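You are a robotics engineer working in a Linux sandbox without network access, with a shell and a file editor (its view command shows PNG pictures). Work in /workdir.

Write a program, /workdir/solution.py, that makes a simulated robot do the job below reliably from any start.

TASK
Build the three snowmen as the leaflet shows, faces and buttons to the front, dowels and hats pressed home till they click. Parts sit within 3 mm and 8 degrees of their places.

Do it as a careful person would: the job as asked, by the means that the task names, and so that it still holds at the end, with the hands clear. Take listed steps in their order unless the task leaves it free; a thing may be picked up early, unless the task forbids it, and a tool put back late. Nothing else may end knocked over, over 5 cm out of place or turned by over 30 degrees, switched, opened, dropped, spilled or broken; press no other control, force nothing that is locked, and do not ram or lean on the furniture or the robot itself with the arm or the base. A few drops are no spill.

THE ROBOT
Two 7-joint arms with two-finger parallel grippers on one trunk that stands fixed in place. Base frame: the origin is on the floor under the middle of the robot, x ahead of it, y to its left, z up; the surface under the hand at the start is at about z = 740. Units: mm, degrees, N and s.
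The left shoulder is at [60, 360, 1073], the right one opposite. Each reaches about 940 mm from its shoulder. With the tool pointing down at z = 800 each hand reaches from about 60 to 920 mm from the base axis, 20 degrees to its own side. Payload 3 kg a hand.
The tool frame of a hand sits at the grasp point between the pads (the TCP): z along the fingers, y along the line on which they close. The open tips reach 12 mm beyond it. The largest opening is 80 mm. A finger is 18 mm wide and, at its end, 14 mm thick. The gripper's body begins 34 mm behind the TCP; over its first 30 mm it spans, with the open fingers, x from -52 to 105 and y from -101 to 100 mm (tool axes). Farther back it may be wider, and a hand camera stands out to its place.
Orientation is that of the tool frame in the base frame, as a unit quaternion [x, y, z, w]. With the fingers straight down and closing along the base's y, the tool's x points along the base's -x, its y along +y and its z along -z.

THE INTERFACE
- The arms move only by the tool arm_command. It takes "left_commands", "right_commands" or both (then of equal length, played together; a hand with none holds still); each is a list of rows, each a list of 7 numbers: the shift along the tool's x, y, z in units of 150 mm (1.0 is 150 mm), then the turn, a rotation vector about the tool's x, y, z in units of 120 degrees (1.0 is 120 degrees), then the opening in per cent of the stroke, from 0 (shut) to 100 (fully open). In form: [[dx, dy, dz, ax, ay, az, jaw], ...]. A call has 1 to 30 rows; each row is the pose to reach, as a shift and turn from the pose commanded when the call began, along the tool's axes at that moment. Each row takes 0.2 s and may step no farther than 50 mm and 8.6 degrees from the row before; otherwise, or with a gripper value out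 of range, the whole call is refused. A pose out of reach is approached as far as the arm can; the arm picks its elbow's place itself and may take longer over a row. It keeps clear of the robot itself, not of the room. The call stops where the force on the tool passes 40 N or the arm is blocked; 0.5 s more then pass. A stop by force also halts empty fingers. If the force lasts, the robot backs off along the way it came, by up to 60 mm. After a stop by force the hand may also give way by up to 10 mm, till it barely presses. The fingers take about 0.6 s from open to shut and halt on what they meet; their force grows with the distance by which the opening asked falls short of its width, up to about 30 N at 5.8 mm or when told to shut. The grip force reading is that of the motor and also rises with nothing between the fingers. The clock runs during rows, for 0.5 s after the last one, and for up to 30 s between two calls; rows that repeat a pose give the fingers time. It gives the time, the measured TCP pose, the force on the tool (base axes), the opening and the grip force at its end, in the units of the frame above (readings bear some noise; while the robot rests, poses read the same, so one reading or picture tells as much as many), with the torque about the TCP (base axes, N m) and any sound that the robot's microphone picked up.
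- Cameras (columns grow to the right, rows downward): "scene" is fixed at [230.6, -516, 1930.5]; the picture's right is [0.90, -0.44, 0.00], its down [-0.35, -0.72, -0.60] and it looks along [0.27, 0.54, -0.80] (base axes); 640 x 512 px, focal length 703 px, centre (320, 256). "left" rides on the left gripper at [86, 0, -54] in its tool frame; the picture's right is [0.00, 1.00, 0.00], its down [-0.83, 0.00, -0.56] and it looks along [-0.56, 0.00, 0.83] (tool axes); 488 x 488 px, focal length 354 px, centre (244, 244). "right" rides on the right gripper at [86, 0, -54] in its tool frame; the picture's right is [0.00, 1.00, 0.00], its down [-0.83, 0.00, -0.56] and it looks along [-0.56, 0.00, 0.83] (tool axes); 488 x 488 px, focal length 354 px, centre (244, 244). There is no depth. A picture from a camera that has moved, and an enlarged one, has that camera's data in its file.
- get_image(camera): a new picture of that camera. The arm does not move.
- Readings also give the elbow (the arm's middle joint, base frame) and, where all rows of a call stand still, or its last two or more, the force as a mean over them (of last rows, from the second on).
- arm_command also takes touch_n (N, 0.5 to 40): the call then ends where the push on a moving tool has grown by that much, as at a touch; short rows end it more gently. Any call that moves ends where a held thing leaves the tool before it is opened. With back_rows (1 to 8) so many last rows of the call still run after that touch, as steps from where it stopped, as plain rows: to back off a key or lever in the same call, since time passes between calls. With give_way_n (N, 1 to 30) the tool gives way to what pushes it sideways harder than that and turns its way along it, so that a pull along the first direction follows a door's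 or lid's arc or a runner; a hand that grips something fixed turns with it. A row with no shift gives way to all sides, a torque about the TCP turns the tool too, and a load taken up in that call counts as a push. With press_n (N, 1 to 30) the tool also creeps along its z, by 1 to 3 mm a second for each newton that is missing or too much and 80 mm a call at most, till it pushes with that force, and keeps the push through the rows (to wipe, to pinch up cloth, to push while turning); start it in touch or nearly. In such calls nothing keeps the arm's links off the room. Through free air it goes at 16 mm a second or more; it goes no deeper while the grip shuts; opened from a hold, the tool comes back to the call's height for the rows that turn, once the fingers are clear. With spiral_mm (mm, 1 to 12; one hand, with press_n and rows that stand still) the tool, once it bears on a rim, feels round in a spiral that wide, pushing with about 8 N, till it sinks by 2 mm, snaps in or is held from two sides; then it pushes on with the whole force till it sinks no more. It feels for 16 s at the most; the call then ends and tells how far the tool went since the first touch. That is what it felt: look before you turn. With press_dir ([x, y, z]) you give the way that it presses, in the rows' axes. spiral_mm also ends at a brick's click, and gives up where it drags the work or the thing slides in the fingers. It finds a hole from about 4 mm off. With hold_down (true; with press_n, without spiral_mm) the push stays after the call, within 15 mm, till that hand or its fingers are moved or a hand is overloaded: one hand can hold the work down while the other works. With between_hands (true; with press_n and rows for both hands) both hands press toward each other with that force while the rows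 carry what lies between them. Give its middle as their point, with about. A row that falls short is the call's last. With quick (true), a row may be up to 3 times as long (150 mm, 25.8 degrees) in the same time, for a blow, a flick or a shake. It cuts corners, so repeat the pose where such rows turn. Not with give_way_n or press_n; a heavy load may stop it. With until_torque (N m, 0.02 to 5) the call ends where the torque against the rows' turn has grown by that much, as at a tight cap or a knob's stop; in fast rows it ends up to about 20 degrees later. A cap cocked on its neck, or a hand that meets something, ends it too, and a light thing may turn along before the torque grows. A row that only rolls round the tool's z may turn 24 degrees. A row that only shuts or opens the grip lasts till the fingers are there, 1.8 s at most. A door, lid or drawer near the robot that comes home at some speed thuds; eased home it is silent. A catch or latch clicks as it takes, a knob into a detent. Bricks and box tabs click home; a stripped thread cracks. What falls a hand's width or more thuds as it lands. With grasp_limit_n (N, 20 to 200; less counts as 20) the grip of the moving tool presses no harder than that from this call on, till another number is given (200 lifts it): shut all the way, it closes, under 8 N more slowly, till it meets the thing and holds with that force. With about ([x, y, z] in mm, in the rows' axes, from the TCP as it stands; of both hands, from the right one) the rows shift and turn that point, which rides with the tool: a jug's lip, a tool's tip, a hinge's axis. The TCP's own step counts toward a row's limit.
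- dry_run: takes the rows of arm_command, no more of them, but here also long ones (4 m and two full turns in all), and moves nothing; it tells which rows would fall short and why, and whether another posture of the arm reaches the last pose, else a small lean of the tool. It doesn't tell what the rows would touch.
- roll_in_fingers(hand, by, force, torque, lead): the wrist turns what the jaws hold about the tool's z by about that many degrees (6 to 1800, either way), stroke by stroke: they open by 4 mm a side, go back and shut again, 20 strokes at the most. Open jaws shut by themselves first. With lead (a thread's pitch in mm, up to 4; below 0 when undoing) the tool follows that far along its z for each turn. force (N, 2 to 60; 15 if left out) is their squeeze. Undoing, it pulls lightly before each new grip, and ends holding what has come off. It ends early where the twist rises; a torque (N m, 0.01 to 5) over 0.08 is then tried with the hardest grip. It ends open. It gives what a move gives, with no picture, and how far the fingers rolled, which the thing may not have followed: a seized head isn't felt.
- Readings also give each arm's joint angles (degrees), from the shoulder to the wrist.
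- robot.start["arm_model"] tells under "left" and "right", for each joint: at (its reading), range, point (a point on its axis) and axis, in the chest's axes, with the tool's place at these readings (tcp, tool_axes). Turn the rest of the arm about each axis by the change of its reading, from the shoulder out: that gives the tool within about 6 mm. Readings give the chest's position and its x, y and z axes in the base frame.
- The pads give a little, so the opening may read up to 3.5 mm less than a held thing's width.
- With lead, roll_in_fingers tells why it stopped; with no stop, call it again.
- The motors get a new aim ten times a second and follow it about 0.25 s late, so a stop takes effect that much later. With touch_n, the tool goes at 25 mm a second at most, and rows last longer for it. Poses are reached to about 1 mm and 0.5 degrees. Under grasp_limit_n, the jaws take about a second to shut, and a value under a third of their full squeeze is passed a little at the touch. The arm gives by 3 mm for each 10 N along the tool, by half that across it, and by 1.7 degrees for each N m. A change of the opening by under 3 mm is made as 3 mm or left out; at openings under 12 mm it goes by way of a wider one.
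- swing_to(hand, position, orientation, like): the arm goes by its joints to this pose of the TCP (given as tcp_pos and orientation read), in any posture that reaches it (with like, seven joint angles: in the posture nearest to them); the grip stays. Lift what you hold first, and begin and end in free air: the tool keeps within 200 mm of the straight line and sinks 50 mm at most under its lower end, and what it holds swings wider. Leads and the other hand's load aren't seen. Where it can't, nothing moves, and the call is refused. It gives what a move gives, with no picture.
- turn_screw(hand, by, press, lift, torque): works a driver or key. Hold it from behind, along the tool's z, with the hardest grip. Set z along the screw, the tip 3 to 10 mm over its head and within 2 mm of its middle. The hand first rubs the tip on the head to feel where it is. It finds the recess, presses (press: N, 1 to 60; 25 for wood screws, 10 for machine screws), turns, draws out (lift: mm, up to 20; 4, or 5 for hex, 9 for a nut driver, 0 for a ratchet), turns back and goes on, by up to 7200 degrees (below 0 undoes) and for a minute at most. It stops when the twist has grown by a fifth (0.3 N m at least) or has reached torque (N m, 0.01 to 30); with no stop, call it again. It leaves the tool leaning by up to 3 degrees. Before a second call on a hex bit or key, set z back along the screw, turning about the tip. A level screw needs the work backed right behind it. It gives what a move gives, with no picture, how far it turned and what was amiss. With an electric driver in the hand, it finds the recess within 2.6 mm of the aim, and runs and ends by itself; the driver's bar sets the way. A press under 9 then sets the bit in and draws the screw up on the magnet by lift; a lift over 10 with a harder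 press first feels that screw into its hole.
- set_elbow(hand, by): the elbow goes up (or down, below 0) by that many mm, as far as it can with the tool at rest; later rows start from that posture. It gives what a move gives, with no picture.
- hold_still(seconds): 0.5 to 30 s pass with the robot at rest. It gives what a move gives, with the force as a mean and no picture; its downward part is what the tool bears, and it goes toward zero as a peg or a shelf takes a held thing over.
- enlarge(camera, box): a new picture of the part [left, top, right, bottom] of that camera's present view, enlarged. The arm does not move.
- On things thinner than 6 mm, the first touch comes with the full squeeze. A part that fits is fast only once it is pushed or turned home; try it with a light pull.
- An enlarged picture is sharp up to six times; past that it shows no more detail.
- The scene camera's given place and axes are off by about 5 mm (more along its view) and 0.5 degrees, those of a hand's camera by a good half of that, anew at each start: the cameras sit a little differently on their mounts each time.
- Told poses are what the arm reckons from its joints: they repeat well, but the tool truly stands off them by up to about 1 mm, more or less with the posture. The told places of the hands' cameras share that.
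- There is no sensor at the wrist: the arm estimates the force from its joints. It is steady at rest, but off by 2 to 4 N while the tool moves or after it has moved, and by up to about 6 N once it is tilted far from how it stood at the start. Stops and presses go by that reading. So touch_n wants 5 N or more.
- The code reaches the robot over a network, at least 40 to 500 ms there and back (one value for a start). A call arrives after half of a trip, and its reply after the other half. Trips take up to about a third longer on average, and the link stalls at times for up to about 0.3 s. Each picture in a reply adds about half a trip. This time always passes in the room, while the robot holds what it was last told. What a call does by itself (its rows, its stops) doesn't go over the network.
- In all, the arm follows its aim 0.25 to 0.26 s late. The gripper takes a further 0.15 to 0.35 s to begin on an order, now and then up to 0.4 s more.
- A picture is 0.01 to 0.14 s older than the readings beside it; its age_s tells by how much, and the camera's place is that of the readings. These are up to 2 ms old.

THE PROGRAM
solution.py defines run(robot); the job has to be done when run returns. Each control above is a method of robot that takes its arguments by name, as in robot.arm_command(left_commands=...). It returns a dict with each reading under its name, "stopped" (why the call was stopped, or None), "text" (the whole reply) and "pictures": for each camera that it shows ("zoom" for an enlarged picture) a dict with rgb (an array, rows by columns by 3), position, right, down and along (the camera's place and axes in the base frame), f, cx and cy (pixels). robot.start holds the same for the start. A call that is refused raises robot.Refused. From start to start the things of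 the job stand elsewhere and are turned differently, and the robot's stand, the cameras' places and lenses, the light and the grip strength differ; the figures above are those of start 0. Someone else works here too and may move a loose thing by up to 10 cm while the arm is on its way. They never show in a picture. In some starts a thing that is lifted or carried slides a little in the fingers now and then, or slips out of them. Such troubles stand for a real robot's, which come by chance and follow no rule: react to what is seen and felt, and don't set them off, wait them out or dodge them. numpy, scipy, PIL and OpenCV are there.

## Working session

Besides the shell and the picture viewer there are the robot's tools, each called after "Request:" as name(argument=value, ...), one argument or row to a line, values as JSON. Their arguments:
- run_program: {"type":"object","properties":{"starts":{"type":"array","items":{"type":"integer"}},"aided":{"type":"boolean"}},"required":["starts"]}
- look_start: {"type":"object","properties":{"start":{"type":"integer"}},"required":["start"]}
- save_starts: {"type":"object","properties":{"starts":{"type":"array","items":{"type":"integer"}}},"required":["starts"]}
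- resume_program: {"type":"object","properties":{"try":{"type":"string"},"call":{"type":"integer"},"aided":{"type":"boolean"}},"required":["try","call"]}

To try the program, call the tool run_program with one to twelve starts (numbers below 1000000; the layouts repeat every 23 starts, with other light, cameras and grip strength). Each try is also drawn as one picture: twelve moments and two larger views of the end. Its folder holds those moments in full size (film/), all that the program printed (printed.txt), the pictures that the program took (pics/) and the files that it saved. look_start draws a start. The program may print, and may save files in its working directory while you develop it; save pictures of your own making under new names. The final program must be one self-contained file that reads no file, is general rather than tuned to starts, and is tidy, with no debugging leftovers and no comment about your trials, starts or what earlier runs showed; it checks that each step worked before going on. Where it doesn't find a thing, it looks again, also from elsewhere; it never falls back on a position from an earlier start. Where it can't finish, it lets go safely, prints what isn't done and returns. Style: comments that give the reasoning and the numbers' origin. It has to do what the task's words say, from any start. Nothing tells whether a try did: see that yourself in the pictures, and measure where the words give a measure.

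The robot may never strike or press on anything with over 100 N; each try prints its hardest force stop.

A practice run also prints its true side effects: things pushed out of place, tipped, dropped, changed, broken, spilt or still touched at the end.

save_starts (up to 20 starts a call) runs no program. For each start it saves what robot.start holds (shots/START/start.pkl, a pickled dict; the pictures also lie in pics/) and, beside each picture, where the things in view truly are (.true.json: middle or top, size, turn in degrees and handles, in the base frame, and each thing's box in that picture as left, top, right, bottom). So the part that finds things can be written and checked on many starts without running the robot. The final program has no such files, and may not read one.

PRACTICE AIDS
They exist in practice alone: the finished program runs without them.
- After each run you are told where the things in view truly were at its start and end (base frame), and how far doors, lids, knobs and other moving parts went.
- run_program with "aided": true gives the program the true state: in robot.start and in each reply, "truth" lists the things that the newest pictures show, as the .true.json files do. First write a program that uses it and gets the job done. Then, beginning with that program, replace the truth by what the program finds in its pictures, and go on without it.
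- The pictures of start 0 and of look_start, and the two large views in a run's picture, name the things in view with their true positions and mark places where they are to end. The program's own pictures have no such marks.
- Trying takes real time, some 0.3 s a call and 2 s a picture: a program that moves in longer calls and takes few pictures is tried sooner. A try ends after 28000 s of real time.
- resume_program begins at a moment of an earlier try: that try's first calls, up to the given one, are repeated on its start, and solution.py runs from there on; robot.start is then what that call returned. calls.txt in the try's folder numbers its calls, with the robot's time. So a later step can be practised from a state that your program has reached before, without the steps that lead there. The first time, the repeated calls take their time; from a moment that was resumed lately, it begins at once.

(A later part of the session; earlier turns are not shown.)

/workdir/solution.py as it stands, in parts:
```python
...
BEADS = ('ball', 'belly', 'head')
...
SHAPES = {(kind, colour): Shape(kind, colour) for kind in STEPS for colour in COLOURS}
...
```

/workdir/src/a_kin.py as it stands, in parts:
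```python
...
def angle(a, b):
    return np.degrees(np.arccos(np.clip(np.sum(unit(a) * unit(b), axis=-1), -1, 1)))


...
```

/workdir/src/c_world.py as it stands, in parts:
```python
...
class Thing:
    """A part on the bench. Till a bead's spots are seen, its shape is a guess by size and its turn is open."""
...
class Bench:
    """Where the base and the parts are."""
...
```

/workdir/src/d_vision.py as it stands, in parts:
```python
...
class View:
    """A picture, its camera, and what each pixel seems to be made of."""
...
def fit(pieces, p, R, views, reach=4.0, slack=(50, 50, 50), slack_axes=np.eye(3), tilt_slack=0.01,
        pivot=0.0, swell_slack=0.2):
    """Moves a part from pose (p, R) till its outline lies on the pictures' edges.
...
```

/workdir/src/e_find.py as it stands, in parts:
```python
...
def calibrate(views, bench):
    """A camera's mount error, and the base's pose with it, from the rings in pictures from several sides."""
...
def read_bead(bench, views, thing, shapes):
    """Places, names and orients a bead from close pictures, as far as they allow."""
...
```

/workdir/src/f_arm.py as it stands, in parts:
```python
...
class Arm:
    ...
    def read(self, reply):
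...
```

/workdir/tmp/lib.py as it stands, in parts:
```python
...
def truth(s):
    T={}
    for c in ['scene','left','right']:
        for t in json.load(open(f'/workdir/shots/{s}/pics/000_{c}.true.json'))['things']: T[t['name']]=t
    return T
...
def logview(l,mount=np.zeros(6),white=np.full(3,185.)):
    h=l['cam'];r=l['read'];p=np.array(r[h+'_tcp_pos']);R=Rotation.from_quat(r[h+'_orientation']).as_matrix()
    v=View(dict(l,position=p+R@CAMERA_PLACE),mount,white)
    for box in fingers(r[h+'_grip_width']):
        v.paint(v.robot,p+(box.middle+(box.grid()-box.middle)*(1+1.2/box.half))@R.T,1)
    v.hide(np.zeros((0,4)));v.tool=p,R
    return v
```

```bash
cd /workdir && cat src/e_find.py
```

```text
# ---------------------------------------------------------------- finding the base and the parts

def find_base(view):
    """Origin and axes of the base, from three painted rings in a row at the right distances; or None."""
    spots = []
    for colour in COLOURS:
        places = [(view.at_height(blob.mean(axis=0), BASE_TOP), len(blob)) for blob in view.blobs(colour)]
        spots.append([place for place, area in places if 100 < area * view.pixel(place) ** 2 < 700])
    found, least = None, 7.0
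    for red, green, blue in product(*spots):
        origin, along = (red + blue) / 2 * (1, 1, 0), unit(red - blue)
        expected = origin + BASE_TOP * Z + np.outer(list(SOCKET_ALONG.values()), along)
        error = np.linalg.norm(expected - (red, green, blue), axis=1).max()
        if error < least:
            found, least = (origin, np.column_stack([np.cross(along, Z), along, Z])), error
    return found


def find_socket(view, colour, near, reach=4.0):
    return fit(disc(colour, SOCKET_RING), near, np.eye(3), [view], reach, slack=(20, 20, 0.01), swell_slack=0.5)


def calibrate(views, bench):
    """A camera's mount error, and the base's pose with it, from the rings in pictures from several sides."""
    seen = []
    for view in views:
        origin, axes = find_base(view) or (bench.origin, bench.axes)
        for colour, along in SOCKET_ALONG.items():
            ring = find_socket(view, colour, origin + along * axes[:, 1] + BASE_TOP * Z)
            if ring.support > 0.7 and view.shows(ring.p + circle(SOCKET_RING, 8)).all():
                seen.append((view, along, view.project(ring.p)))
    if len(seen) < 9:
        return None

    def misses(x):
        """In units of what is to be expected: 0.3 mm for a ring, and the mount's and the table's given errors."""
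        out = [x[:3] / (3, 3, 6), x[3:6] / 0.35, [(x[8] - BASE_TOP) / 0.7]]
        for view, along, uv in seen:
            view.remount(x[:6])
            ring = x[6:9] + along * direction(90 + x[9], 0)
            out.append((view.project(ring) - uv) * view.pixel(ring) / 0.3)
        return np.concatenate(out)

    heading = np.degrees(np.arctan2(bench.axes[1, 0], bench.axes[0, 0]))
    x = least_squares(misses, np.r_[np.zeros(6), bench.point(0, 0, BASE_TOP), heading], loss='soft_l1', f_scale=2).x
    return x[:6], x[6:9] * (1, 1, 0), turn(Z, x[9])


def open_table(view, bench):
    """Pixels that show the table, and no furniture, robot or known part."""
    columns, rows = np.meshgrid(*(np.arange(1.5, size, 4) for size in view.size))
    uv = np.stack([columns, rows], axis=-1)
    rays, ground = view.ray(uv), view.at_height(uv, TABLE_TOP + 10)
    free = bench.on_table(ground) & (rays[..., 2] < -0.3)
    for box in OBSTACLES:
        if box.middle[2] + box.half[2] > RACK_TOP:
            free &= box.entry(bench.local(view.eye), rays @ bench.axes) > np.linalg.norm(ground - view.eye, axis=-1)
    free = cv2.resize(free.astype(np.uint8), view.size.tolist(), interpolation=cv2.INTER_NEAREST)
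    balls = bench.balls() + (0, 0, 0, 2.5)
    view.discs(free, balls, np.zeros(len(balls)))
    return (free > 0) & (view.robot == 0)


def resting(bench, view, uv, stand):
    """Where an origin seen at that pixel is, if it stands so high over a surface; one place for each surface."""
    places = []
    for top in sorted({box.middle[2] + box.half[2] for box in SURFACES}):
        place = view.at_height(uv, top + stand)
        if bench.on_table(place) and (bench.ground(place + circle(7, 6)) == top).any():
            places.append(place)
    return places


def size_up(bench, views, p, radius, reach):
    """The bead whose size suits a round outline near p, with its place on the surface under it."""
    uv, found = views[0].project(p), []
    for shape in sorted(BEAD_SHAPES, key=lambda shape: abs(shape.radius - radius))[:1]:
        for place in resting(bench, views[0], uv, 0.93 * shape.radius):
            for _ in range(2):
                result = fit(shape.pieces, place, np.eye(3), views, reach, (20, 20, 1.5), swell_slack=5)
                measured = shape.radius + result.swell
                before, shape = shape, min(BEAD_SHAPES, key=lambda shape: abs(shape.radius - measured))
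                place = views[0].at_height(views[0].project(result.p), place[2] + shape.radius - before.radius)
            found.append((result.support, shape, result.p))
    return max(found, key=lambda entry: entry[0], default=(0, None, None))


def discover_beads(bench, view, free):
    white = ((view.share['white'] > 0.5) & free).astype(np.uint8)
    filled = np.zeros_like(white)
    cv2.drawContours(filled, cv2.findContours(cv2.morphologyEx(white, cv2.MORPH_OPEN, np.ones((5, 5))),
                                              cv2.RETR_EXTERNAL, cv2.CHAIN_APPROX_SIMPLE)[0], -1, 1, -1)
    depth = cv2.distanceTransform(filled, cv2.DIST_L2, 5)
    for _ in range(14):
        _, pixels, _, uv = cv2.minMaxLoc(depth)
        if pixels < 5:
            return
        cv2.circle(depth, uv, int(1.6 * pixels), 0, -1)
        place = view.at_height(uv, TABLE_TOP + 25)
        radius = pixels * view.pixel(place) * (view.ray(uv) @ view.axes[:, 2]) ** 0.3
        if radius > 6:
            support, shape, p = size_up(bench, [view], place, radius + 1, 6)
            if support > 0.5:
                shown, alike = view.match(shape.pieces, p, np.eye(3))
                if shown > 0.6 and alike > 0.6:
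                    yield Thing(shape, p, np.eye(3))


def guesses(bench, view, material, blob):
    """Poses of hats, scarves and dowels that might show as this patch."""
    uv = blob.mean(axis=0)
    area = len(blob) * view.pixel(view.at_height(uv, BASE_TOP)) ** 2
    if material == 'black':
        shapes = [SHAPES['hat', colour] for colour in COLOURS] if area > 200 else []
        turns = [np.eye(3), turn(X, 180), *(turn(Z, np.arange(0, 360, 30)) @ turn(X, SHAPES['hat', 'green'].rests[1]))]
        poses = list(product(shapes, turns))
    elif area > 50:
        # Lying things lie along the patch; a scarf on its edge lies across it.
        flat = view.at_height(blob[::1 + len(blob) // 200], BASE_TOP)
        along = np.linalg.svd(flat - flat.mean(axis=0), full_matrices=False)[2][0]
        scarf, dowel = SHAPES['scarf', material], SHAPES['dowel', material]
        poses = [(scarf, np.eye(3)), (scarf, align(Z, np.cross(Z, along))),
                 (dowel, align(Z, along)), (dowel, align(Z, -along))]
        for foot, holes in ((RACK_FLOOR, bench.point(RACK.middle[0], 0, 0) + np.outer(RACK_HOLES, bench.axes[:, 1])),
                            (BASE_TOP - SOCKET_DEPTH / 2, [bench.socket(colour) for colour in COLOURS])):
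            tip = view.at_height(uv, foot - dowel.low)
            for hole in holes:
                if np.linalg.norm((tip - hole)[:2]) < 22:
                    yield dowel, tip, align(Z, tip - (*hole[:2], foot))
    else:
        poses = []
    for shape, R in poses:
        middle = R[:, 2] * (shape.low + shape.high) / 2 * (shape.kind == 'hat')
        for place in resting(bench, view, uv, shape.stand(R) + middle[2]):
            yield shape, place - middle, R


def refit(thing, views, reach=4.0):
    """A fit with the freedom that the part has where it is: on its surface, or about a dowel's foot."""
    shape, flat = thing.shape, abs(thing.R[2, 2]) > 0.999
    if shape.kind == 'dowel' and thing.R[2, 2] > 0.95:
        play = 0.3 if thing.built else 1.5
        return fit(shape.pieces, thing.p, thing.R, views, reach, (play, play, 0.7), tilt_slack=2, pivot=shape.low)
    return fit(shape.pieces, thing.p, thing.R, views, reach, (20, 20, 1.2),
               tilt_slack=0.01 if flat or shape.is_bead else 8, swell_slack=0.3 if thing.named else 1.0)


def discover_others(bench, view, free):
    rings = np.array([(*bench.socket(colour), SOCKET_RING + 3) for colour in COLOURS])
    unpainted = free.astype(np.uint8)
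    view.discs(unpainted, rings, np.zeros(3))
    for material in ('black',) + COLOURS:
        for blob in view.blobs(material, unpainted > 0):
            options = [Thing(*guess) for guess in guesses(bench, view, material, blob)]
            options.sort(key=lambda thing: -view.match(thing.shape.pieces, thing.p, thing.R)[1])
            best, most = None, 0.0
            for thing in options[:6]:
                thing.p, thing.R, support, swell = refit(thing, [view], 5)
                shown, alike = view.match(thing.shape.pieces, thing.p, thing.R)
                if shown > 0.7 and support > 0.5 and alike > 0.55 and support + alike - abs(swell) / 4 > most:
                    best, most = thing, support + alike - abs(swell) / 4
            if best:
                yield best


def observe(bench, view, skip=()):
    """Brings the bench up to date with a whole picture: drops what is gone, and adds what is new."""
    for thing in [thing for thing in bench.things if thing not in skip and not thing.built]:
        view.hide(bench.balls([thing]))
        shown, alike = view.match(thing.shape.pieces, thing.p, thing.R)
        pixel = view.pixel(thing.p)
        if shown < 0.6 or not in_sight(bench, view.eye, thing.p):
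            continue
        result = refit(thing, [view])
        moved = np.linalg.norm(result.p - thing.p) > 2 + 2 * max(pixel, min(thing.pixel, 2))
        if alike < 0.35 or moved and result.support > 0.5:
            bench.things.remove(thing)
        elif result.support > 0.5 and pixel < 1.3 * thing.pixel:
            thing.p, thing.R, thing.pixel = result.p, result.R, pixel
    for discover in (discover_beads, discover_others):
        view.hide(bench.balls())
        for thing in discover(bench, view, open_table(view, bench)):
            balls = thing.balls()[None]
            # Parts touch at most; one that would lie inside another, or in the furniture, is a false sighting.
            if min(between(balls, bench.balls())[0], bench.room(balls, OBSTACLES[1:])[0] + 6) > -4:
                twin = [other for other in bench.things if other.shape is thing.shape and thing.named]
                if not any(other.built or other in skip or other.pixel < view.pixel(thing.p) / 2 for other in twin):
                    bench.things = [other for other in bench.things if other not in twin] + [thing]
                    thing.pixel = view.pixel(thing.p)
    for thing in bench.things:
        if not thing.oriented and thing.hint is None and thing not in skip:
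            view.hide(bench.balls([thing]))
            spots = [spot for colour in COLOURS + ('orange',) for spot in spots_on(view, thing, colour, 0.1)]
            thing.hint = unit(np.mean(spots, axis=0)) if spots else None


def in_sight(bench, eye, point):
    """Whether no furniture stands between."""
    ray = unit(point - eye) @ bench.axes
    return all(box.entry(bench.local(eye), ray) > np.linalg.norm(point - eye) - 15 for box in OBSTACLES)


def patches_on(view, thing, material, border):
    """Middles (pixels) of the patches of a material on a bead, up to `border` mm beyond its outline."""
    inside = np.zeros_like(view.robot)
    view.paint(inside, thing.p + circle(thing.shape.radius + border, 32) @ align(Z, view.eye - thing.p).T, 1)
    inside = (inside > 0) & (view.front > np.linalg.norm(thing.p - view.eye) - thing.shape.radius)
    least = 2.0 / view.pixel(thing.p) ** 2
    return np.array([blob.mean(axis=0) for blob in view.blobs(material, inside) if len(blob) > least]).reshape(-1, 2)


def spots_on(view, thing, material, least_facing):
    """Directions from a bead's middle to the spots of a material that face the camera."""
    rays = view.ray(patches_on(view, thing, material, 0.5))
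    nearest = view.eye + rays * (rays @ (thing.p - view.eye))[:, None] - thing.p
    facing = np.sqrt(np.maximum(0, 1 - np.sum(nearest ** 2, axis=1) / thing.shape.radius ** 2))
    return (nearest / thing.shape.radius - facing[:, None] * rays)[facing > least_facing]


def find_hole(views, p, radius, axis=None, spread=8.0):
    """A bead's axis (either way along it) from the rim of its hole, and how clear the rim is (0 to 1)."""
    def clearness(axes, step):
        frames, scores = align(Z, axes), np.zeros((len(views), len(axes)))
        for score, view in zip(scores, views):
            ends = axes * np.sign(axes @ (view.eye - p))[:, None] * BEAD_FLAT * radius
            near = np.sum(unit(ends) * unit(view.eye - p - ends), axis=1) > 0.3
            if near.any():
                offset = max(step, 0.8 * view.pixel(p))
                inner, outer = (p + ends[near, None] + circle(BEAD_MOUTH + side, 24) @ frames[near].transpose(0, 2, 1)
                                for side in (-offset, offset))
                uv = view.project(inner), view.project(outer)
                # The hole is darker than its flat rim; an eighth is a clear step. Buttons are dark but coloured.
                darker = np.clip((sample(view.light, uv[1]) - sample(view.light, uv[0])) / 0.12, -1, 1)
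                plain = sample(view.share['white'], uv[1]) * sample(view.share['white'] + view.share['black'], uv[0])
                score[near] = np.mean(darker * plain * view.shows(outer), axis=1)
        return scores

    if axis is None:
        count = np.arange(3500)
        axes = direction(137.508 * count, np.degrees(np.arcsin(count / 3500)))
        axis, spread = axes[(np.maximum(clearness(axes, 0.9), 0) ** 2).sum(axis=0).argmax()], 3.0
    for spread, step in ((spread, 0.6), (spread / 5, 0.35)):
        axes = unit(np.column_stack([*grid(*[np.radians(np.linspace(-spread, spread, 15))] * 2), np.ones(225)]))
        axes = axes @ align(Z, axis).T
        scores = clearness(axes, step)
        total = (np.maximum(scores, 0) ** 2).sum(axis=0)
        axis = unit(np.maximum(total - 0.9 * total.max(), 1e-9) @ axes)
    return axis, scores[:, total.argmax()].max()


def read_marks(views, thing, shapes, axes):
    """Which of these beads, on which of these axes and how turned, puts its spots where the pictures have them.

    Returns (score, shape, orientation) for each bead and axis, the best first. A spot where it should be
    counts for up to one, and one that is missing or too many counts one against.
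    """
    readings, p = [], thing.p
    for shape, axis in product(shapes, axes):
        R = align(Z, axis) @ turn(Z, np.arange(0, 360, 0.5))
        readings.append([np.zeros(len(R)), shape, R])
    for view in views:
        seen = {material: patches_on(view, thing, material, 13 if material == 'orange' else 2)
                for material in COLOURS + ('black', 'orange')}
        plain = {colour: len(spots_on(view, thing, colour, 0.45)) for colour in COLOURS}
        for score, shape, R in readings:
            unexplained = sum(plain.values())
            for material, place in shape.marks:
                points = p + R @ place
                facing = np.sum(unit(points - p) * unit(view.eye - points), axis=1)
                weight = np.clip((facing + 0.3 * (material == 'orange') - 0.15) / 0.3, 0, 1) * view.shows(points)
                apart = cdist(view.project(points), seen[material]).min(axis=1, initial=1e4) * view.pixel(p)
                # A spot is found to about a millimetre, or to 4 degrees round a large bead.
                near = 1 / (1 + (apart / max(1.2, 0.07 * shape.radius)) ** 2)
                score += weight * (2 * near - 1)
                unexplained = unexplained - (material == shape.colour) * (weight > 0) * (apart < 4) * (plain[shape.colour] > 0)
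            score -= np.maximum(unexplained, 0)
    return sorted(((score.max(), shape, R[score.argmax()]) for score, shape, R in readings), key=lambda entry: -entry[0])


def read_bead(bench, views, thing, shapes):
    """Places, names and orients a bead from close pictures, as far as they allow."""
    if thing.named:
        result = refit(thing, views)
        support, thing.p = result.support, result.p
    else:
        support, shape, p = size_up(bench, views, thing.p, thing.shape.radius, 4)
        thing.shape, thing.p = (shape, p) if shape else (thing.shape, thing.p)
    axis, clear = find_hole(views, thing.p, thing.shape.radius)
    if support < 0.4 or clear < 0.3:
        return support
    # A bead that is nearly upright stands on a flat end, so exactly upright.
    axis = Z if abs(axis[2]) > 0.97 else axis * np.sign(axis[2])
    thing.R = align(Z, axis)
    shapes = [thing.shape] if thing.named else [shape for shape in shapes if abs(shape.radius - thing.shape.radius) < 2.6]
    readings = read_marks(views, thing, shapes, (axis, -axis))
    if readings and readings[0][0] > 0.45 and readings[0][0] > readings[1][0] + 0.5:
        _, thing.shape, thing.R = readings[0]
        thing.named = thing.oriented = True
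        thing.p = refit(thing, views).p
    return support
```

```bash
cd /workdir && cat src/f_arm.py tmp/lib.py exp/lib2.py
```

```text
# ---------------------------------------------------------------- one arm

class Trouble(Exception):
    """A step went wrong; the job looks again and tries anew."""


class Arm:
    """Moves one arm clear of the bench, and takes pictures with its camera."""

    # Starting postures for the search: three elbow swivels, both wrist bends, three rolls of the hand.
    SEEDS = np.array([(-swivel, 20, swivel, 115, bend, 50, roll)
                      for swivel in (-35, 0, 35) for bend in (-50, 50) for roll in (-165, -45, 75)], float)

    def __init__(self, robot, side, bench):
        self.robot, self.side, self.bench = robot, side, bench
        start = robot.start
        self.chain = Chain(start['arm_model'][side], start['chest position'], start['chest axes'])
        self.limbs = self.limb_spheres()
        self.other = None
        self.mount = np.zeros(6)
        # The open fingers, which are white, show in the lower corners of the hand camera's picture.
        rgb = start['pictures'][side]['rgb']
        self.white = np.median(np.hstack([rgb[405:425, 2:12], rgb[405:425, 476:486]]).reshape(-1, 3), axis=0)
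        self.held = self.hold = None        # the thing in the fingers, and its pose in the tool frame
        self.jaw = WIDEST
        self.read(start)
        self.aim = self.p, self.R

    def limb_spheres(self):
        """Spheres round the links, as (link, spheres in the model's posture); sizes from pictures."""
        points, axes = self.chain.points, self.chain.axes
        shoulder, bend, elbow, wrist, flange = points[[1, 2, 3, 5, 6]]
        forearm = axes[4] * np.sign(axes[4] @ (wrist - elbow))
        back = -self.chain.tool_axes[:, 2]
        return [(2, np.array([(*shoulder + (bend - shoulder) * share, 65) for share in (0.5, 0.75, 1)])),
                (3, np.array([(*elbow + side * axes[3], 62) for side in (-50, 50)]
                             + [(*wrist - run * forearm, 62) for run in (240, 310, 380)])),
                (4, np.array([(*wrist - run * forearm - side * axes[5], 50)
                              for run, side in ((0, 0), (0, 75), (80, 75), (160, 50))])),
                (5, np.array([(*flange + run * back, 50) for run in (70, 115)]))]

    def spheres(self, q):
        R, t = self.chain.links(q)
        return np.concatenate([carried(balls, t[:, link], R[:, link]) for link, balls in self.limbs], axis=1)

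    def body(self):
        """Spheres round the whole arm as it stands now."""
        hand = np.array([(0, y, -70, 50) for y in (-65, 0, 65)] + [(0, 0, -15, 55), (85, 0, -65, 30)], float)
        return np.vstack([self.spheres(self.q)[0], carried(hand, self.p, self.R)])

    def read(self, reply):
        self.p = np.array(reply[self.side + '_tcp_pos'], float)
        self.R = Rotation.from_quat(reply[self.side + '_orientation']).as_matrix()
        self.q = np.array(reply[self.side + '_joint angles'], float)
        self.force = np.array(reply[self.side + '_force'], float)
        self.width = reply[self.side + '_grip_width']
        if self.held:
            self.held.p, self.held.R = self.p + self.R @ self.hold[0], self.R @ self.hold[1]
        return reply

    # ---- planning

    def limb_room(self, q):
        """Clearance of the links, less 15 mm since the elbow doesn't follow the plan exactly."""
        balls = self.spheres(q)
        return np.minimum(self.bench.room(balls), between(balls, np.vstack([self.other.body(), self.bench.balls(
            [self.held])]))) - 15

    def clearance(self, q):
        """Clearance of the whole arm and what it holds, in each posture."""
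        p, R = self.chain.tool(q)
        hand = carried(np.array([(0, y, -60, 75) for y in (-50, 50)], float), p, R)
        least = [self.limb_room(q), between(hand, self.other.body()),
                 self.bench.hand_room(p, R, max(self.jaw, self.width), [self.held])]
        if self.held:
            balls = carried(carried(self.held.shape.balls, *self.hold), p, R)
            least += [self.bench.room(balls), between(balls, self.bench.balls([self.held]))]
        return np.min(least, axis=0)

    def postures(self, p, R, rise=0.0, near=None):
        """For each tool pose: the posture `rise` above it from which the tool goes straight down, and its cost.

        The cost is in seconds of travel from posture `near`, plus a toll for strained joints; inf if there is none.
        """
        chain, near = self.chain, self.q if near is None else near
        wrist = p - 207 * R[:, :, 2] - chain.points[1]
        heading = np.degrees(np.arctan2(wrist[:, 1], wrist[:, 0])) * chain.axes[0, 2]
        seeds = self.SEEDS + heading[:, None, None] * np.eye(7)[0]
        seeds = np.concatenate([seeds, np.broadcast_to(near, (len(p), 1, 7))], axis=1)
        # Upper arm, forearm and wrist offset add up to 807 mm.
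        pose = np.repeat(np.nonzero(np.linalg.norm(wrist, axis=1) < 807)[0], seeds.shape[1])
        q, toll = seeds[np.unique(pose)].reshape(-1, 7), np.zeros(len(pose))
        best, cost = np.zeros((len(p), 7)), np.full(len(p), np.inf)
        for height in np.linspace(0, rise, 1 + int(np.ceil(rise / 60))):
            if not len(q):
                return best, cost
            q, miss = chain.solve(q, p[pose] + height * Z, R[pose], 6 if height else 24, keep=6 if height else 9)
            pose, q, toll = (values[miss < 1] for values in (pose, q, toll))
            if len(q):
                room = self.limb_room(q)
                margin = np.minimum(q - chain.low, chain.high - q)
                strain = (np.maximum(0, 25 - margin) ** 2).sum(axis=1) / 100 + np.maximum(0, 30 - room) / 15
                toll = np.maximum(toll, strain)
                pose, q, toll = (values[room > 0] for values in (pose, q, toll))
        # Postures near the seeds' plain one keep the elbow up and the moves between them short.
        total = toll + np.abs(q - near).max(axis=1, initial=0) / 40 + (np.abs(q[:, 2]) + np.abs(q[:, 4]) / 2) / 60
        for i in np.argsort(-total):
            best[pose[i]], cost[pose[i]] = q[i], total[i]
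        return best, cost

    def swing_is_free(self, a, b, margin):
        """Whether the joints can go straight from a to b, clear of all and within swing_to's own bounds."""
        share = np.linspace(0, 1, 3 + int(np.abs(b - a).max() / 2))[:, None]
        q = a + share * (b - a)
        p = self.chain.tool(q)[0]
        if np.linalg.norm(p - p[0] - share * (p[-1] - p[0]), axis=1).max() > 170:
            return False
        if p[:, 2].min() < p[[0, -1], 2].min() - 35:
            return False
        room = self.clearance(q)
        return room.min() > min(margin, room[0] - 1, room[-1] - 1)

    def route(self, goal, margin=18):
        """The quickest chain of free swings to a posture, by way of raised and halfway postures where needed."""
        if self.swing_is_free(self.q, goal, margin):
            return [goal]
        ends = np.array([self.q, goal])
        random = np.random.default_rng(0)
        base = np.vstack([ends, ends.mean(axis=0), self.q + (goal - self.q) * random.uniform(0.2, 0.8, (8, 7))])
        p, R = self.chain.tool(base)
        nodes = [base[2:]] + [self.chain.solve(base, p + shift, R, 8, keep=6)[0]
                              for shift in (70 * Z, 160 * Z, 160 * Z - 120 * X, 260 * Z - 60 * X)]
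        nodes = np.vstack(nodes)
        nodes = np.vstack([ends, nodes[self.clearance(nodes) > margin]])
        seconds, checked = 1.5 + cdist(nodes, nodes, 'chebyshev') / 40, set()
        while True:
            before = dijkstra(seconds, indices=1, return_predecessors=True)[1]
            if before[0] < 0:
                raise Trouble('no free way for the arm')
            path = [0]
            while path[-1] != 1:
                path.append(before[path[-1]])
            for edge in zip(path, path[1:]):
                if edge not in checked and not self.swing_is_free(*nodes[list(edge)], margin):
                    seconds[edge] = seconds[edge[::-1]] = np.inf
                    break
                checked.add(edge)
            else:
                return nodes[path[1:]]

    # ---- moving

    def swing(self, goal):
        """Goes through free air to a posture."""
        for q in self.route(goal):
            (p,), (R,) = self.chain.tool(q)
            try:
                reply = self.read(self.robot.swing_to(hand=self.side, position=p.tolist(), like=q.tolist(),
                                                      orientation=Rotation.from_matrix(R).as_quat().tolist()))
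            except self.robot.Refused as reason:
                raise Trouble(f'swing refused: {reason}') from None
            self.aim = (self.p, self.R) if reply['stopped'] else (p, R)
            if reply['stopped']:
                raise Trouble(reply['stopped'])

    def line(self, p, R=None, pace=30.0, rest=0, **options):
        """Goes straight to a pose by `pace` mm a row at most, stays `rest` rows, and returns the reply."""
        p0, R0 = self.aim
        R = R0 if R is None else R
        shift, spin = (p - p0) @ R0, turn_between(R0, R) @ R0
        count = int(np.clip(np.ceil(max(np.linalg.norm(shift) / pace, np.linalg.norm(spin) / 6)), 1, 30 - rest))
        shares = np.minimum(np.arange(1, count + rest + 1) / count, 1)
        rows = [[*(share * shift / 150).tolist(), *(share * spin / 120).tolist(), 100 * float(self.jaw) / WIDEST]
                for share in shares]
        reply = self.read(self.robot.arm_command(**{self.side + '_commands': rows}, **options))
        # Rows count from the pose last commanded; a stop or a press makes that the pose reached.
        self.aim = (self.p, self.R) if reply['stopped'] or 'press_n' in options else (p, R)
        return reply

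    def grip(self, jaw):
        self.jaw = min(jaw, WIDEST)
        return self.line(self.aim[0], rest=1)

    # ---- looking

    def view(self, point=None, radius=None):
        """A picture from this hand: the whole one, or one enlarged to show `radius` round a point."""
        if point is None:
            reply = self.robot.get_image(camera=self.side)
        else:
            lean = self.R @ turn(Y, -CAMERA_LEAN)
            local = (point - self.p - self.R @ CAMERA_PLACE) @ lean
            half = int(np.clip(354 * (radius + 4) / max(local[2], 1), 42, 244))
            middle = np.clip(244 + 354 * np.array([local[1], -local[0]]) / max(local[2], 1), half, 488 - half)
            left, top = int(middle[0]) - half, int(middle[1]) - half
            reply = self.robot.enlarge(camera=self.side, box=[left, top, left + 2 * half, top + 2 * half])
        return self.seen(reply['pictures'][self.side if point is None else 'zoom'])

    def seen(self, picture):
        """The camera is placed by the tool's reading, so that the arm's own small errors cancel in a grasp."""
        view = View(dict(picture, position=self.p + self.R @ CAMERA_PLACE), self.mount, self.white)
        for box in fingers(self.width):
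            grown = box.middle + (box.grid() - box.middle) * (1 + 1.2 / box.half)
            view.paint(view.robot, self.p + grown @ self.R.T, 1)
        others = self.other.body()
        view.discs(view.robot, others, np.ones(len(others)))
        view.hide(self.bench.balls())
        return view

    def camera_poses(self, point, azimuth, elevation, distance):
        """Tool poses whose camera looks at the point along these headings and dips; both ways up."""
        R = np.concatenate([hand_axes(azimuth + 180, elevation - 90 + CAMERA_LEAN),
                            hand_axes(azimuth, 90 - elevation + CAMERA_LEAN)])
        sight = np.tile(direction(azimuth, -elevation) * np.reshape(distance, (-1, 1)), (2, 1))
        return point - sight - R @ CAMERA_PLACE, R
import pickle,json,sys,time,glob
for _f in sorted(glob.glob('/workdir/src/*.py')): exec(compile(open(_f).read(),_f,'exec'))
from PIL import Image
np.set_printoptions(suppress=True,precision=2,linewidth=200)
def overlay(view,items,rgb=None):
    im=np.clip(view.rgb if rgb is None else rgb,0,255).astype(np.uint8).copy()
    for pieces,p,R in items:
        for m,P,N in view.outline(pieces,p,R):
            for u in view.project(P): cv2.circle(im,tuple(np.rint(u*8).astype(int)),7,(255,0,255),-1,cv2.LINE_AA,3)
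    return im
def montage(ims,n,path='/workdir/tmp/g.png',size=None):
    if size: ims=[cv2.resize(i,(size,size),interpolation=cv2.INTER_AREA) for i in ims]
    ims=list(ims)+[ims[0]*0]*(-len(ims)%n)
    Image.fromarray(np.vstack([np.hstack(ims[i:i+n]) for i in range(0,len(ims),n)])).save(path)
def truth(s):
    T={}
    for c in ['scene','left','right']:
        for t in json.load(open(f'/workdir/shots/{s}/pics/000_{c}.true.json'))['things']: T[t['name']]=t
    return T
def start(s): return pickle.load(open(f'/workdir/shots/{s}/start.pkl','rb'))
def logview(l,mount=np.zeros(6),white=np.full(3,185.)):
    h=l['cam'];r=l['read'];p=np.array(r[h+'_tcp_pos']);R=Rotation.from_quat(r[h+'_orientation']).as_matrix()
    v=View(dict(l,position=p+R@CAMERA_PLACE),mount,white)
    for box in fingers(r[h+'_grip_width']):
        v.paint(v.robot,p+(box.middle+(box.grid()-box.middle)*(1+1.2/box.half))@R.T,1)
    v.hide(np.zeros((0,4)));v.tool=p,R
    return v

import pickle
np.set_printoptions(suppress=True,precision=1,linewidth=200)
LOG=[]
class Spy:
    def __init__(s,r): s.r=r; s.start=r.start; s.Refused=r.Refused; s.last=r.start; s.truth={}; s.tag=''; s.note(r.start)
    def note(s,r):
        for t in r.get('truth') or []: s.truth[t['name']]=t
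    def __getattr__(s,n):
        def f(**k):
            r=getattr(s.r,n)(**k); s.last=r if 'left_tcp_pos' in r else s.last; s.note(r)
            for c,p in r.get('pictures',{}).items():
                LOG.append(dict(p,cam=k.get('camera'),tag=s.tag,truth=r.get('truth'),read={a:b for a,b in s.last.items() if a not in('pictures','text')}))
            return r
        return f
def extra(r):
    return [l for l in r['text'].split('\n') if l and not l.startswith(('left_','right_','chest','t:')) and 'joints allow' not in l]
def say(a,r,tag=''):
    print(tag,'t',r['t'],a.p,'F',a.force,'w',a.width,extra(r))
def goto(a,p,R,rise=0):
    p=np.atleast_2d(np.array(p,float)); R=np.reshape(R,(-1,3,3)); p=np.broadcast_to(p,(len(R),3))
    q,c=a.postures(p,R,rise); c=c+100*(a.bench.hand_room(p+rise*Z,R,a.jaw,[a.held])<8); k=c.argmin()
    if c[k]>50: print('NO POSTURE',p[0],c); return False
    a.swing(q[k]); return True
def look(a,P,az,el,d,rad=None,off=(0,0,0),tag=''):
    a.robot.tag=tag
    if goto(a,*a.camera_poses(np.array(P,float)+off,np.array([az]),np.array([el]),d)):
        return a.view(np.array(P,float),rad) if rad else a.view()
def setup(robot,o):
    r=Spy(robot); b=Bench(); b.origin=np.array([*o,0.]); L,R=Arm(r,'left',b),Arm(r,'right',b); L.other,R.other=R,L
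    return r,b,L,R
def save(): pickle.dump(LOG,open('log.pkl','wb'))
```

View /workdir/start0/pics/000_scene.png

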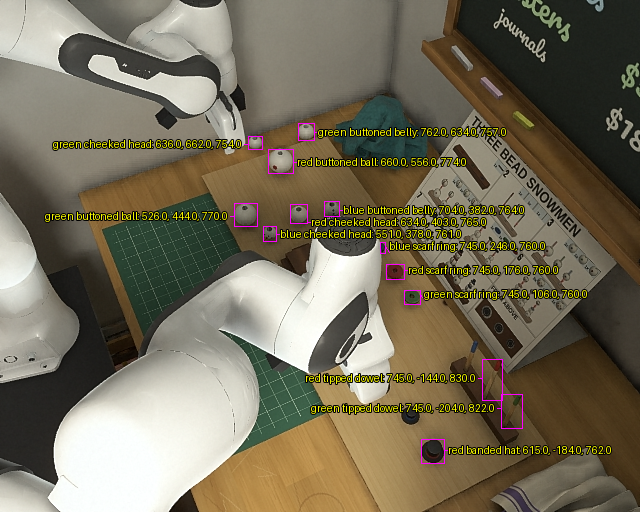

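```bash
cd /workdir && cat tmp/t13.py; ls runs; python3 -c "
import json
t=json.load(open('shots/1/pics/000_scene.true.json'))
print(t.keys())
for x in t['things']: print(x)
"
```

```text
exec(open('/workdir/tmp/lib.py').read())
class Fake:
    def __init__(s,k): s.start=start(k)
tot=0
for k in range(23):
    r=Fake(k);b=Bench();L,R=Arm(r,'left',b),Arm(r,'right',b);L.other,R.other=R,L;T=truth(k)
    vs=[L.seen(r.start['pictures']['left']),R.seen(r.start['pictures']['right']),View(r.start['pictures']['scene'])]
    fs=[find_base(v) for v in vs]
    for col,dy in(('red',0),('green',-70),('blue',70)):
        if f'{col} scarf ring' in T: o=np.array(T[f'{col} scarf ring']['centre'])*[1,1,0]-[145,dy+.5,0]
    print(k,[None if f is None else (f[0]-o)[:2].round().tolist() for f in fs],end=' ')
    b.origin=o;t=time.time()
    for v in vs[:2]: observe(b,v)
    out=[]
    for th in b.things:
        n=min(T,key=lambda n:np.linalg.norm((T[n]['centre']-th.p)[:2]));d=np.linalg.norm((T[n]['centre']-th.p)[:2]);w=n.split()
        ok=d<9 and (th.shape.is_bead and w[2] in BEADS and abs(SHAPES[w[2],w[0]].radius-th.shape.radius)<2.1 or th.shape.colour==w[0] and th.shape.kind in w)
        if not ok: out.append((th.shape.name,b.local(th.p).round().tolist(),round(th.R[2,2],1),n,round(d)))
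    tot+=len(b.things)
    print(len(b.things),round(time.time()-t,1),out)
print(tot)
003_start3
004_start3
005_start3
006_start1
006_start22
007_start0
008_start0
009_start0
dict_keys(['time_s', 'things'])
{'name': 'red buttoned ball', 'centre': [687.0, 602.0, 774.0], 'size': [55.0, 55.0, 49.0], 'yaw': -178.0, 'tilt': 0, 'foot_top_z': [749.0, 798.0], 'box': [265, 159, 283, 171]}
{'name': 'red buttoned belly', 'centre': [562.0, 341.0, 769.0], 'size': [45.0, 45.0, 40.0], 'yaw': -139.0, 'tilt': 0, 'foot_top_z': [749.0, 789.0]}
{'name': 'red scarf ring', 'centre': [795.0, 176.0, 760.0], 'size': [37.0, 35.0, 8.0], 'yaw': -90.0, 'tilt': 0, 'foot_top_z': [756.0, 764.0], 'box': [402, 268, 420, 282]}
{'name': 'red cheeked head', 'centre': [705.0, 404.0, 765.0], 'size': [36.0, 47.0, 33.0], 'yaw': 87.0, 'tilt': 0, 'foot_top_z': [749.0, 782.0], 'box': [318, 214, 328, 230]}
{'name': 'green buttoned ball', 'centre': [462.0, 476.0, 761.0], 'size': [47.0, 47.0, 42.0], 'yaw': 109.0, 'tilt': 180, 'foot_top_z': [740.0, 782.0]}
{'name': 'green buttoned belly', 'centre': [775.0, 560.0, 766.0], 'size': [38.0, 38.0, 34.0], 'yaw': -59.0, 'tilt': 0, 'foot_top_z': [749.0, 783.0], 'box': [304, 164, 320, 180]}
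{'name': 'green scarf ring', 'centre': [795.0, 106.0, 760.0], 'size': [32.0, 31.0, 8.0], 'yaw': -90.0, 'tilt': 0, 'foot_top_z': [756.0, 764.0], 'box': [422, 291, 439, 304]}
{'name': 'green cheeked head', 'centre': [881.0, 394.0, 753.0], 'size': [31.0, 42.0, 28.0], 'yaw': 95.0, 'tilt': 67, 'foot_top_z': [724.0, 781.0], 'box': [379, 194, 395, 208]}
{'name': 'blue buttoned ball', 'centre': [756.0, 324.0, 767.0], 'size': [39.0, 39.0, 35.0], 'yaw': 3.0, 'tilt': 0, 'foot_top_z': [749.0, 784.0], 'box': [348, 226, 367, 245]}
{'name': 'blue buttoned belly', 'centre': [818.0, 452.0, 764.0], 'size': [32.0, 32.0, 29.0], 'yaw': 109.0, 'tilt': 0, 'foot_top_z': [749.0, 778.0], 'box': [344, 186, 358, 200]}
{'name': 'blue scarf ring', 'centre': [795.0, 246.0, 760.0], 'size': [29.0, 27.0, 8.0], 'yaw': -90.0, 'tilt': 0, 'foot_top_z': [756.0, 764.0], 'box': [385, 248, 399, 259]}
{'name': 'blue cheeked head', 'centre': [539.0, 562.0, 761.0], 'size': [27.0, 38.0, 25.0], 'yaw': -99.0, 'tilt': 0, 'foot_top_z': [749.0, 774.0], 'box': [212, 199, 229, 212]}
{'name': 'red tipped dowel', 'centre': [795.0, -144.0, 830.0], 'size': [8.0, 8.0, 155.0], 'yaw': -90.0, 'tilt': 0, 'foot_top_z': [753.0, 908.0], 'box': [511, 339, 532, 389]}
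{'name': 'red banded hat', 'centre': [665.0, -184.0, 762.0], 'size': [39.0, 37.0, 26.0], 'yaw': -90.0, 'tilt': 0, 'foot_top_z': [749.0, 775.0], 'box': [455, 429, 479, 454]}
{'name': 'green tipped dowel', 'centre': [795.0, -204.0, 822.0], 'size': [8.0, 8.0, 137.0], 'yaw': -90.0, 'tilt': 0, 'foot_top_z': [753.0, 890.0], 'box': [534, 372, 555, 415]}
{'name': 'green banded hat', 'centre': [645.0, -34.0, 761.0], 'size': [36.0, 34.0, 23.0], 'yaw': -90.0, 'tilt': 0, 'foot_top_z': [749.0, 772.0], 'box': [398, 371, 417, 392]}
```

```bash
cd /workdir && ls runs/009_start0 runs/009_start0/pics | head -30; head -c 1200 runs/009_start0/calls.txt; cat runs/009_start0/pics/$(ls runs/009_start0/pics | grep json | sed -n 5p) | head -c 700
```

```text
runs/009_start0:
calls.txt
film
film.png
log.pkl
pics
printed.txt
solution.py

runs/009_start0/pics:
000_left.json
000_left.png
000_right.json
000_right.png
000_scene.json
000_scene.png
003_zoom.json
003_zoom.png
006_zoom.json
006_zoom.png
008_zoom.json
008_zoom.png
010_zoom.json
010_zoom.png
013_zoom.json
013_zoom.png
015_zoom.json
015_zoom.png
019_left.json
019_left.png
1 1.6 s swing_to
2 3.5 s swing_to
3 3.7 s enlarge
4 6.3 s swing_to
5 6.4 s enlarge
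6 8.6 s swing_to
7 8.8 s enlarge
8 11.0 s swing_to
9 11.2 s enlarge
10 14.2 s swing_to
11 14.3 s enlarge
12 18.9 s swing_to
13 19.0 s enlarge
14 23.7 s swing_to
15 26.6 s swing_to
16 26.7 s get_image
17 29.1 s swing_to
18 31.4 s swing_to
19 31.6 s get_image
20 33.3 s swing_to
21 33.4 s get_image
22 38.0 s swing_to
23 38.2 s get_image
24 42.2 s swing_to
25 45.1 s swing_to
26 45.3 s enlarge
27 49.8 s swing_to
28 50.0 s enlarge
29 52.3 s swing_to
30 52.5 s enlarge
31 55.8 s swing_to
32 55.9 s enlarge
33 57.4 s swing_to
34 57.6 s enlarge
35 59.4 s arm_command
36 61.8 s swing_to
37 62.0 s get_image
38 63.1 s arm_command
39 64.6 s arm_command
40 65.6 s arm_command
41 67.2 s swing_to
42 68.5 s arm_command
43 68.6 s get_image
44 68.9 s enlarge
45 71.1 s arm_command
46 71.3 s enlarge
47 88.7 s arm_command
48 90.7 s arm_command
49 92.7 s arm_command
50 94.2 s arm_command
51 94.3 s get_image
52 95.9 s arm_command
53 97.8 s arm_command
54 99.1 s arm_command
55 99.3 s get_image
56 100.2 s arm_command
57 102.6 s swing_to
58 104.2 s swing_to
59 104.4 s get_image
60 105.5 s arm_command
61 107.2 s arm_command
62 108.{"position": [566.0, 175.9, 1168.6], "right": [-0.0001, 1.0, 0.0016], "down": [0.9963, -0.0, 0.0864], "along": [0.0864, 0.0016, -0.9963], "f": 821.7, "cx": 244.0, "cy": 248.6, "age_s": 0.065}
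```

```bash
cd /workdir && cat > tmp/t14.py <<'E'
exec(open('/workdir/tmp/lib.py').read())
L=pickle.load(open('runs/009_start0/log.pkl','rb'))
for idx,white in(([0,1,2,3,4,5],[173,171,163]),([0,1,2,3],[173,171,163]),([2,3,4,5],[173,171,163]),([0,2,4],[173,171,163]),([10,11,12,13],[180,192,191])):
    b=Bench();b.origin=np.array([600,176,0.])
    vs=[logview(L[i],white=np.array(white,float)) for i in idx];t=time.time()
    r=calibrate(vs,b)
    print(idx,None if r is None else (r[0],r[1],np.degrees(r[2][1,0]).round(2)),round(time.time()-t,2))
for i in [0,1,2,3,4,5,10,11,12,13]:
    v=logview(L[i]);d=v.eye-[600,176,770];print(i,v.f,d,np.linalg.norm(d).round(),v.axes[:,2])
E
python3 tmp/t14.py
```

```text
[0, 1, 2, 3, 4, 5] (array([ 0.01,  1.16, -8.45, -0.3 , -0.09,  0.33]), array([600.08, 175.28,   0.  ]), np.float64(-0.35)) 0.13
[0, 1, 2, 3] (array([ 0.26,  0.9 , -8.1 , -0.34, -0.17,  0.08]), array([599.96, 175.29,   0.  ]), np.float64(-0.11)) 0.08
[2, 3, 4, 5] (array([-1.4 ,  0.35, -8.68, -0.43,  0.31, -0.25]), array([600.56, 175.12,   0.  ]), np.float64(0.28)) 0.09
[0, 2, 4] (array([ 0.03,  1.46, -8.39, -0.2 , -0.1 , -0.01]), array([600.16, 175.26,   0.  ]), np.float64(0.04)) 0.07
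[10, 11, 12, 13] (array([ 2.84,  0.3 ,  1.4 ,  0.16, -0.15, -0.24]), array([599.74, 174.65,   0.  ]), np.float64(-0.09)) 0.09
0 353.6 [-95.4   -0.48 140.9 ] 170.0 [ 0.56  0.   -0.83]
1 821.7 [-35.4    0.05 398.59] 400.0 [ 0.09  0.   -1.  ]
2 535.9 [ -22.54 -127.88  225.54] 260.0 [ 0.09  0.49 -0.87]
3 591.0 [ -6.05 181.25 230.31] 293.0 [ 0.22 -0.6  -0.77]
4 410.9 [ 50.74  -9.64 193.25] 200.0 [-0.26  0.05 -0.97]
5 690.2 [-245.85   -0.5   232.46] 338.0 [ 0.82 -0.   -0.57]
10 353.6 [-94.57   0.07 141.32] 170.0 [ 0.56  0.   -0.83]
11 784.4 [-57.51 -33.01 374.71] 381.0 [ 0.15  0.09 -0.98]
12 532.6 [  -0.87 -167.11  199.04] 260.0 [ 0.    0.64 -0.76]
13 690.2 [-231.52  -84.12  232.33] 339.0 [ 0.77  0.28 -0.57]
```

```bash
cd /workdir && cat > tmp/t15.py <<'E'
exec(open('/workdir/tmp/lib.py').read())
ims=[]
for run,s in(('006_start22',22),('006_start1',1)):
    L=pickle.load(open(f'runs/{run}/log.pkl','rb'))
    tags=[]
    for l in L:
        if l['tag'] not in tags: tags.append(l['tag'])
    b=Bench();b.origin=np.array(truth(s)['red scarf ring']['centre'])*[1,1,0]-[145,.5,0]
    for tag in tags:
        w=tag.split()
        if len(w)<3 or w[2] not in BEADS: continue
        ls=[l for l in L if l['tag']==tag];T=[t for l in ls for t in (l.get('truth') or []) if t['name']==tag][0]
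        sh=SHAPES[w[2],w[0]]
        for n in (1,2,len(ls)):
            vs=[View(l,white=np.full(3,185.)) for l in ls[:n]]
            # align each view on the bead, as these pictures are not calibrated
            for v in vs:
                r=fit(sh.pieces,np.array(T['centre']),np.eye(3),[v],6,(20,20,20));r=fit(sh.pieces,r.p,np.eye(3),[v],3,(20,20,20));v.eye=v.eye+T['centre']-r.p
            th=Thing(sh,np.array(T['centre'])+[1,1,0],np.eye(3));t=time.time()
            sup=read_bead(b,vs,th,BEAD_SHAPES)
            yaw=(np.degrees(np.arctan2(th.R[1,0],th.R[0,0]))+90+180)%360-180
            print(f"{tag:22s} n{n} sup {sup:.2f} {th.shape.name:12s} or {th.oriented} tilt {angle(th.R[:,2],Z):.0f}/{T['tilt']} yaw {yaw:.1f}/{T['yaw']} dp {th.p-T['centre']} {time.time()-t:.2f}s")
E
python3 tmp/t15.py
```

```text
Traceback (most recent call last):
  File "/workdir/tmp/t15.py", line 12, in <module>
    ls=[l for l in L if l['tag']==tag];T=[t for l in ls for t in (l.get('truth') or []) if t['name']==tag][0]
                                         ~~~~~~~~~~~~~~~~~~~~~~~~~~~~~~~~~~~~~~~~~~~~~~~~~~~~~~~~~~~~~~~~~^^^
IndexError: list index out of range
```

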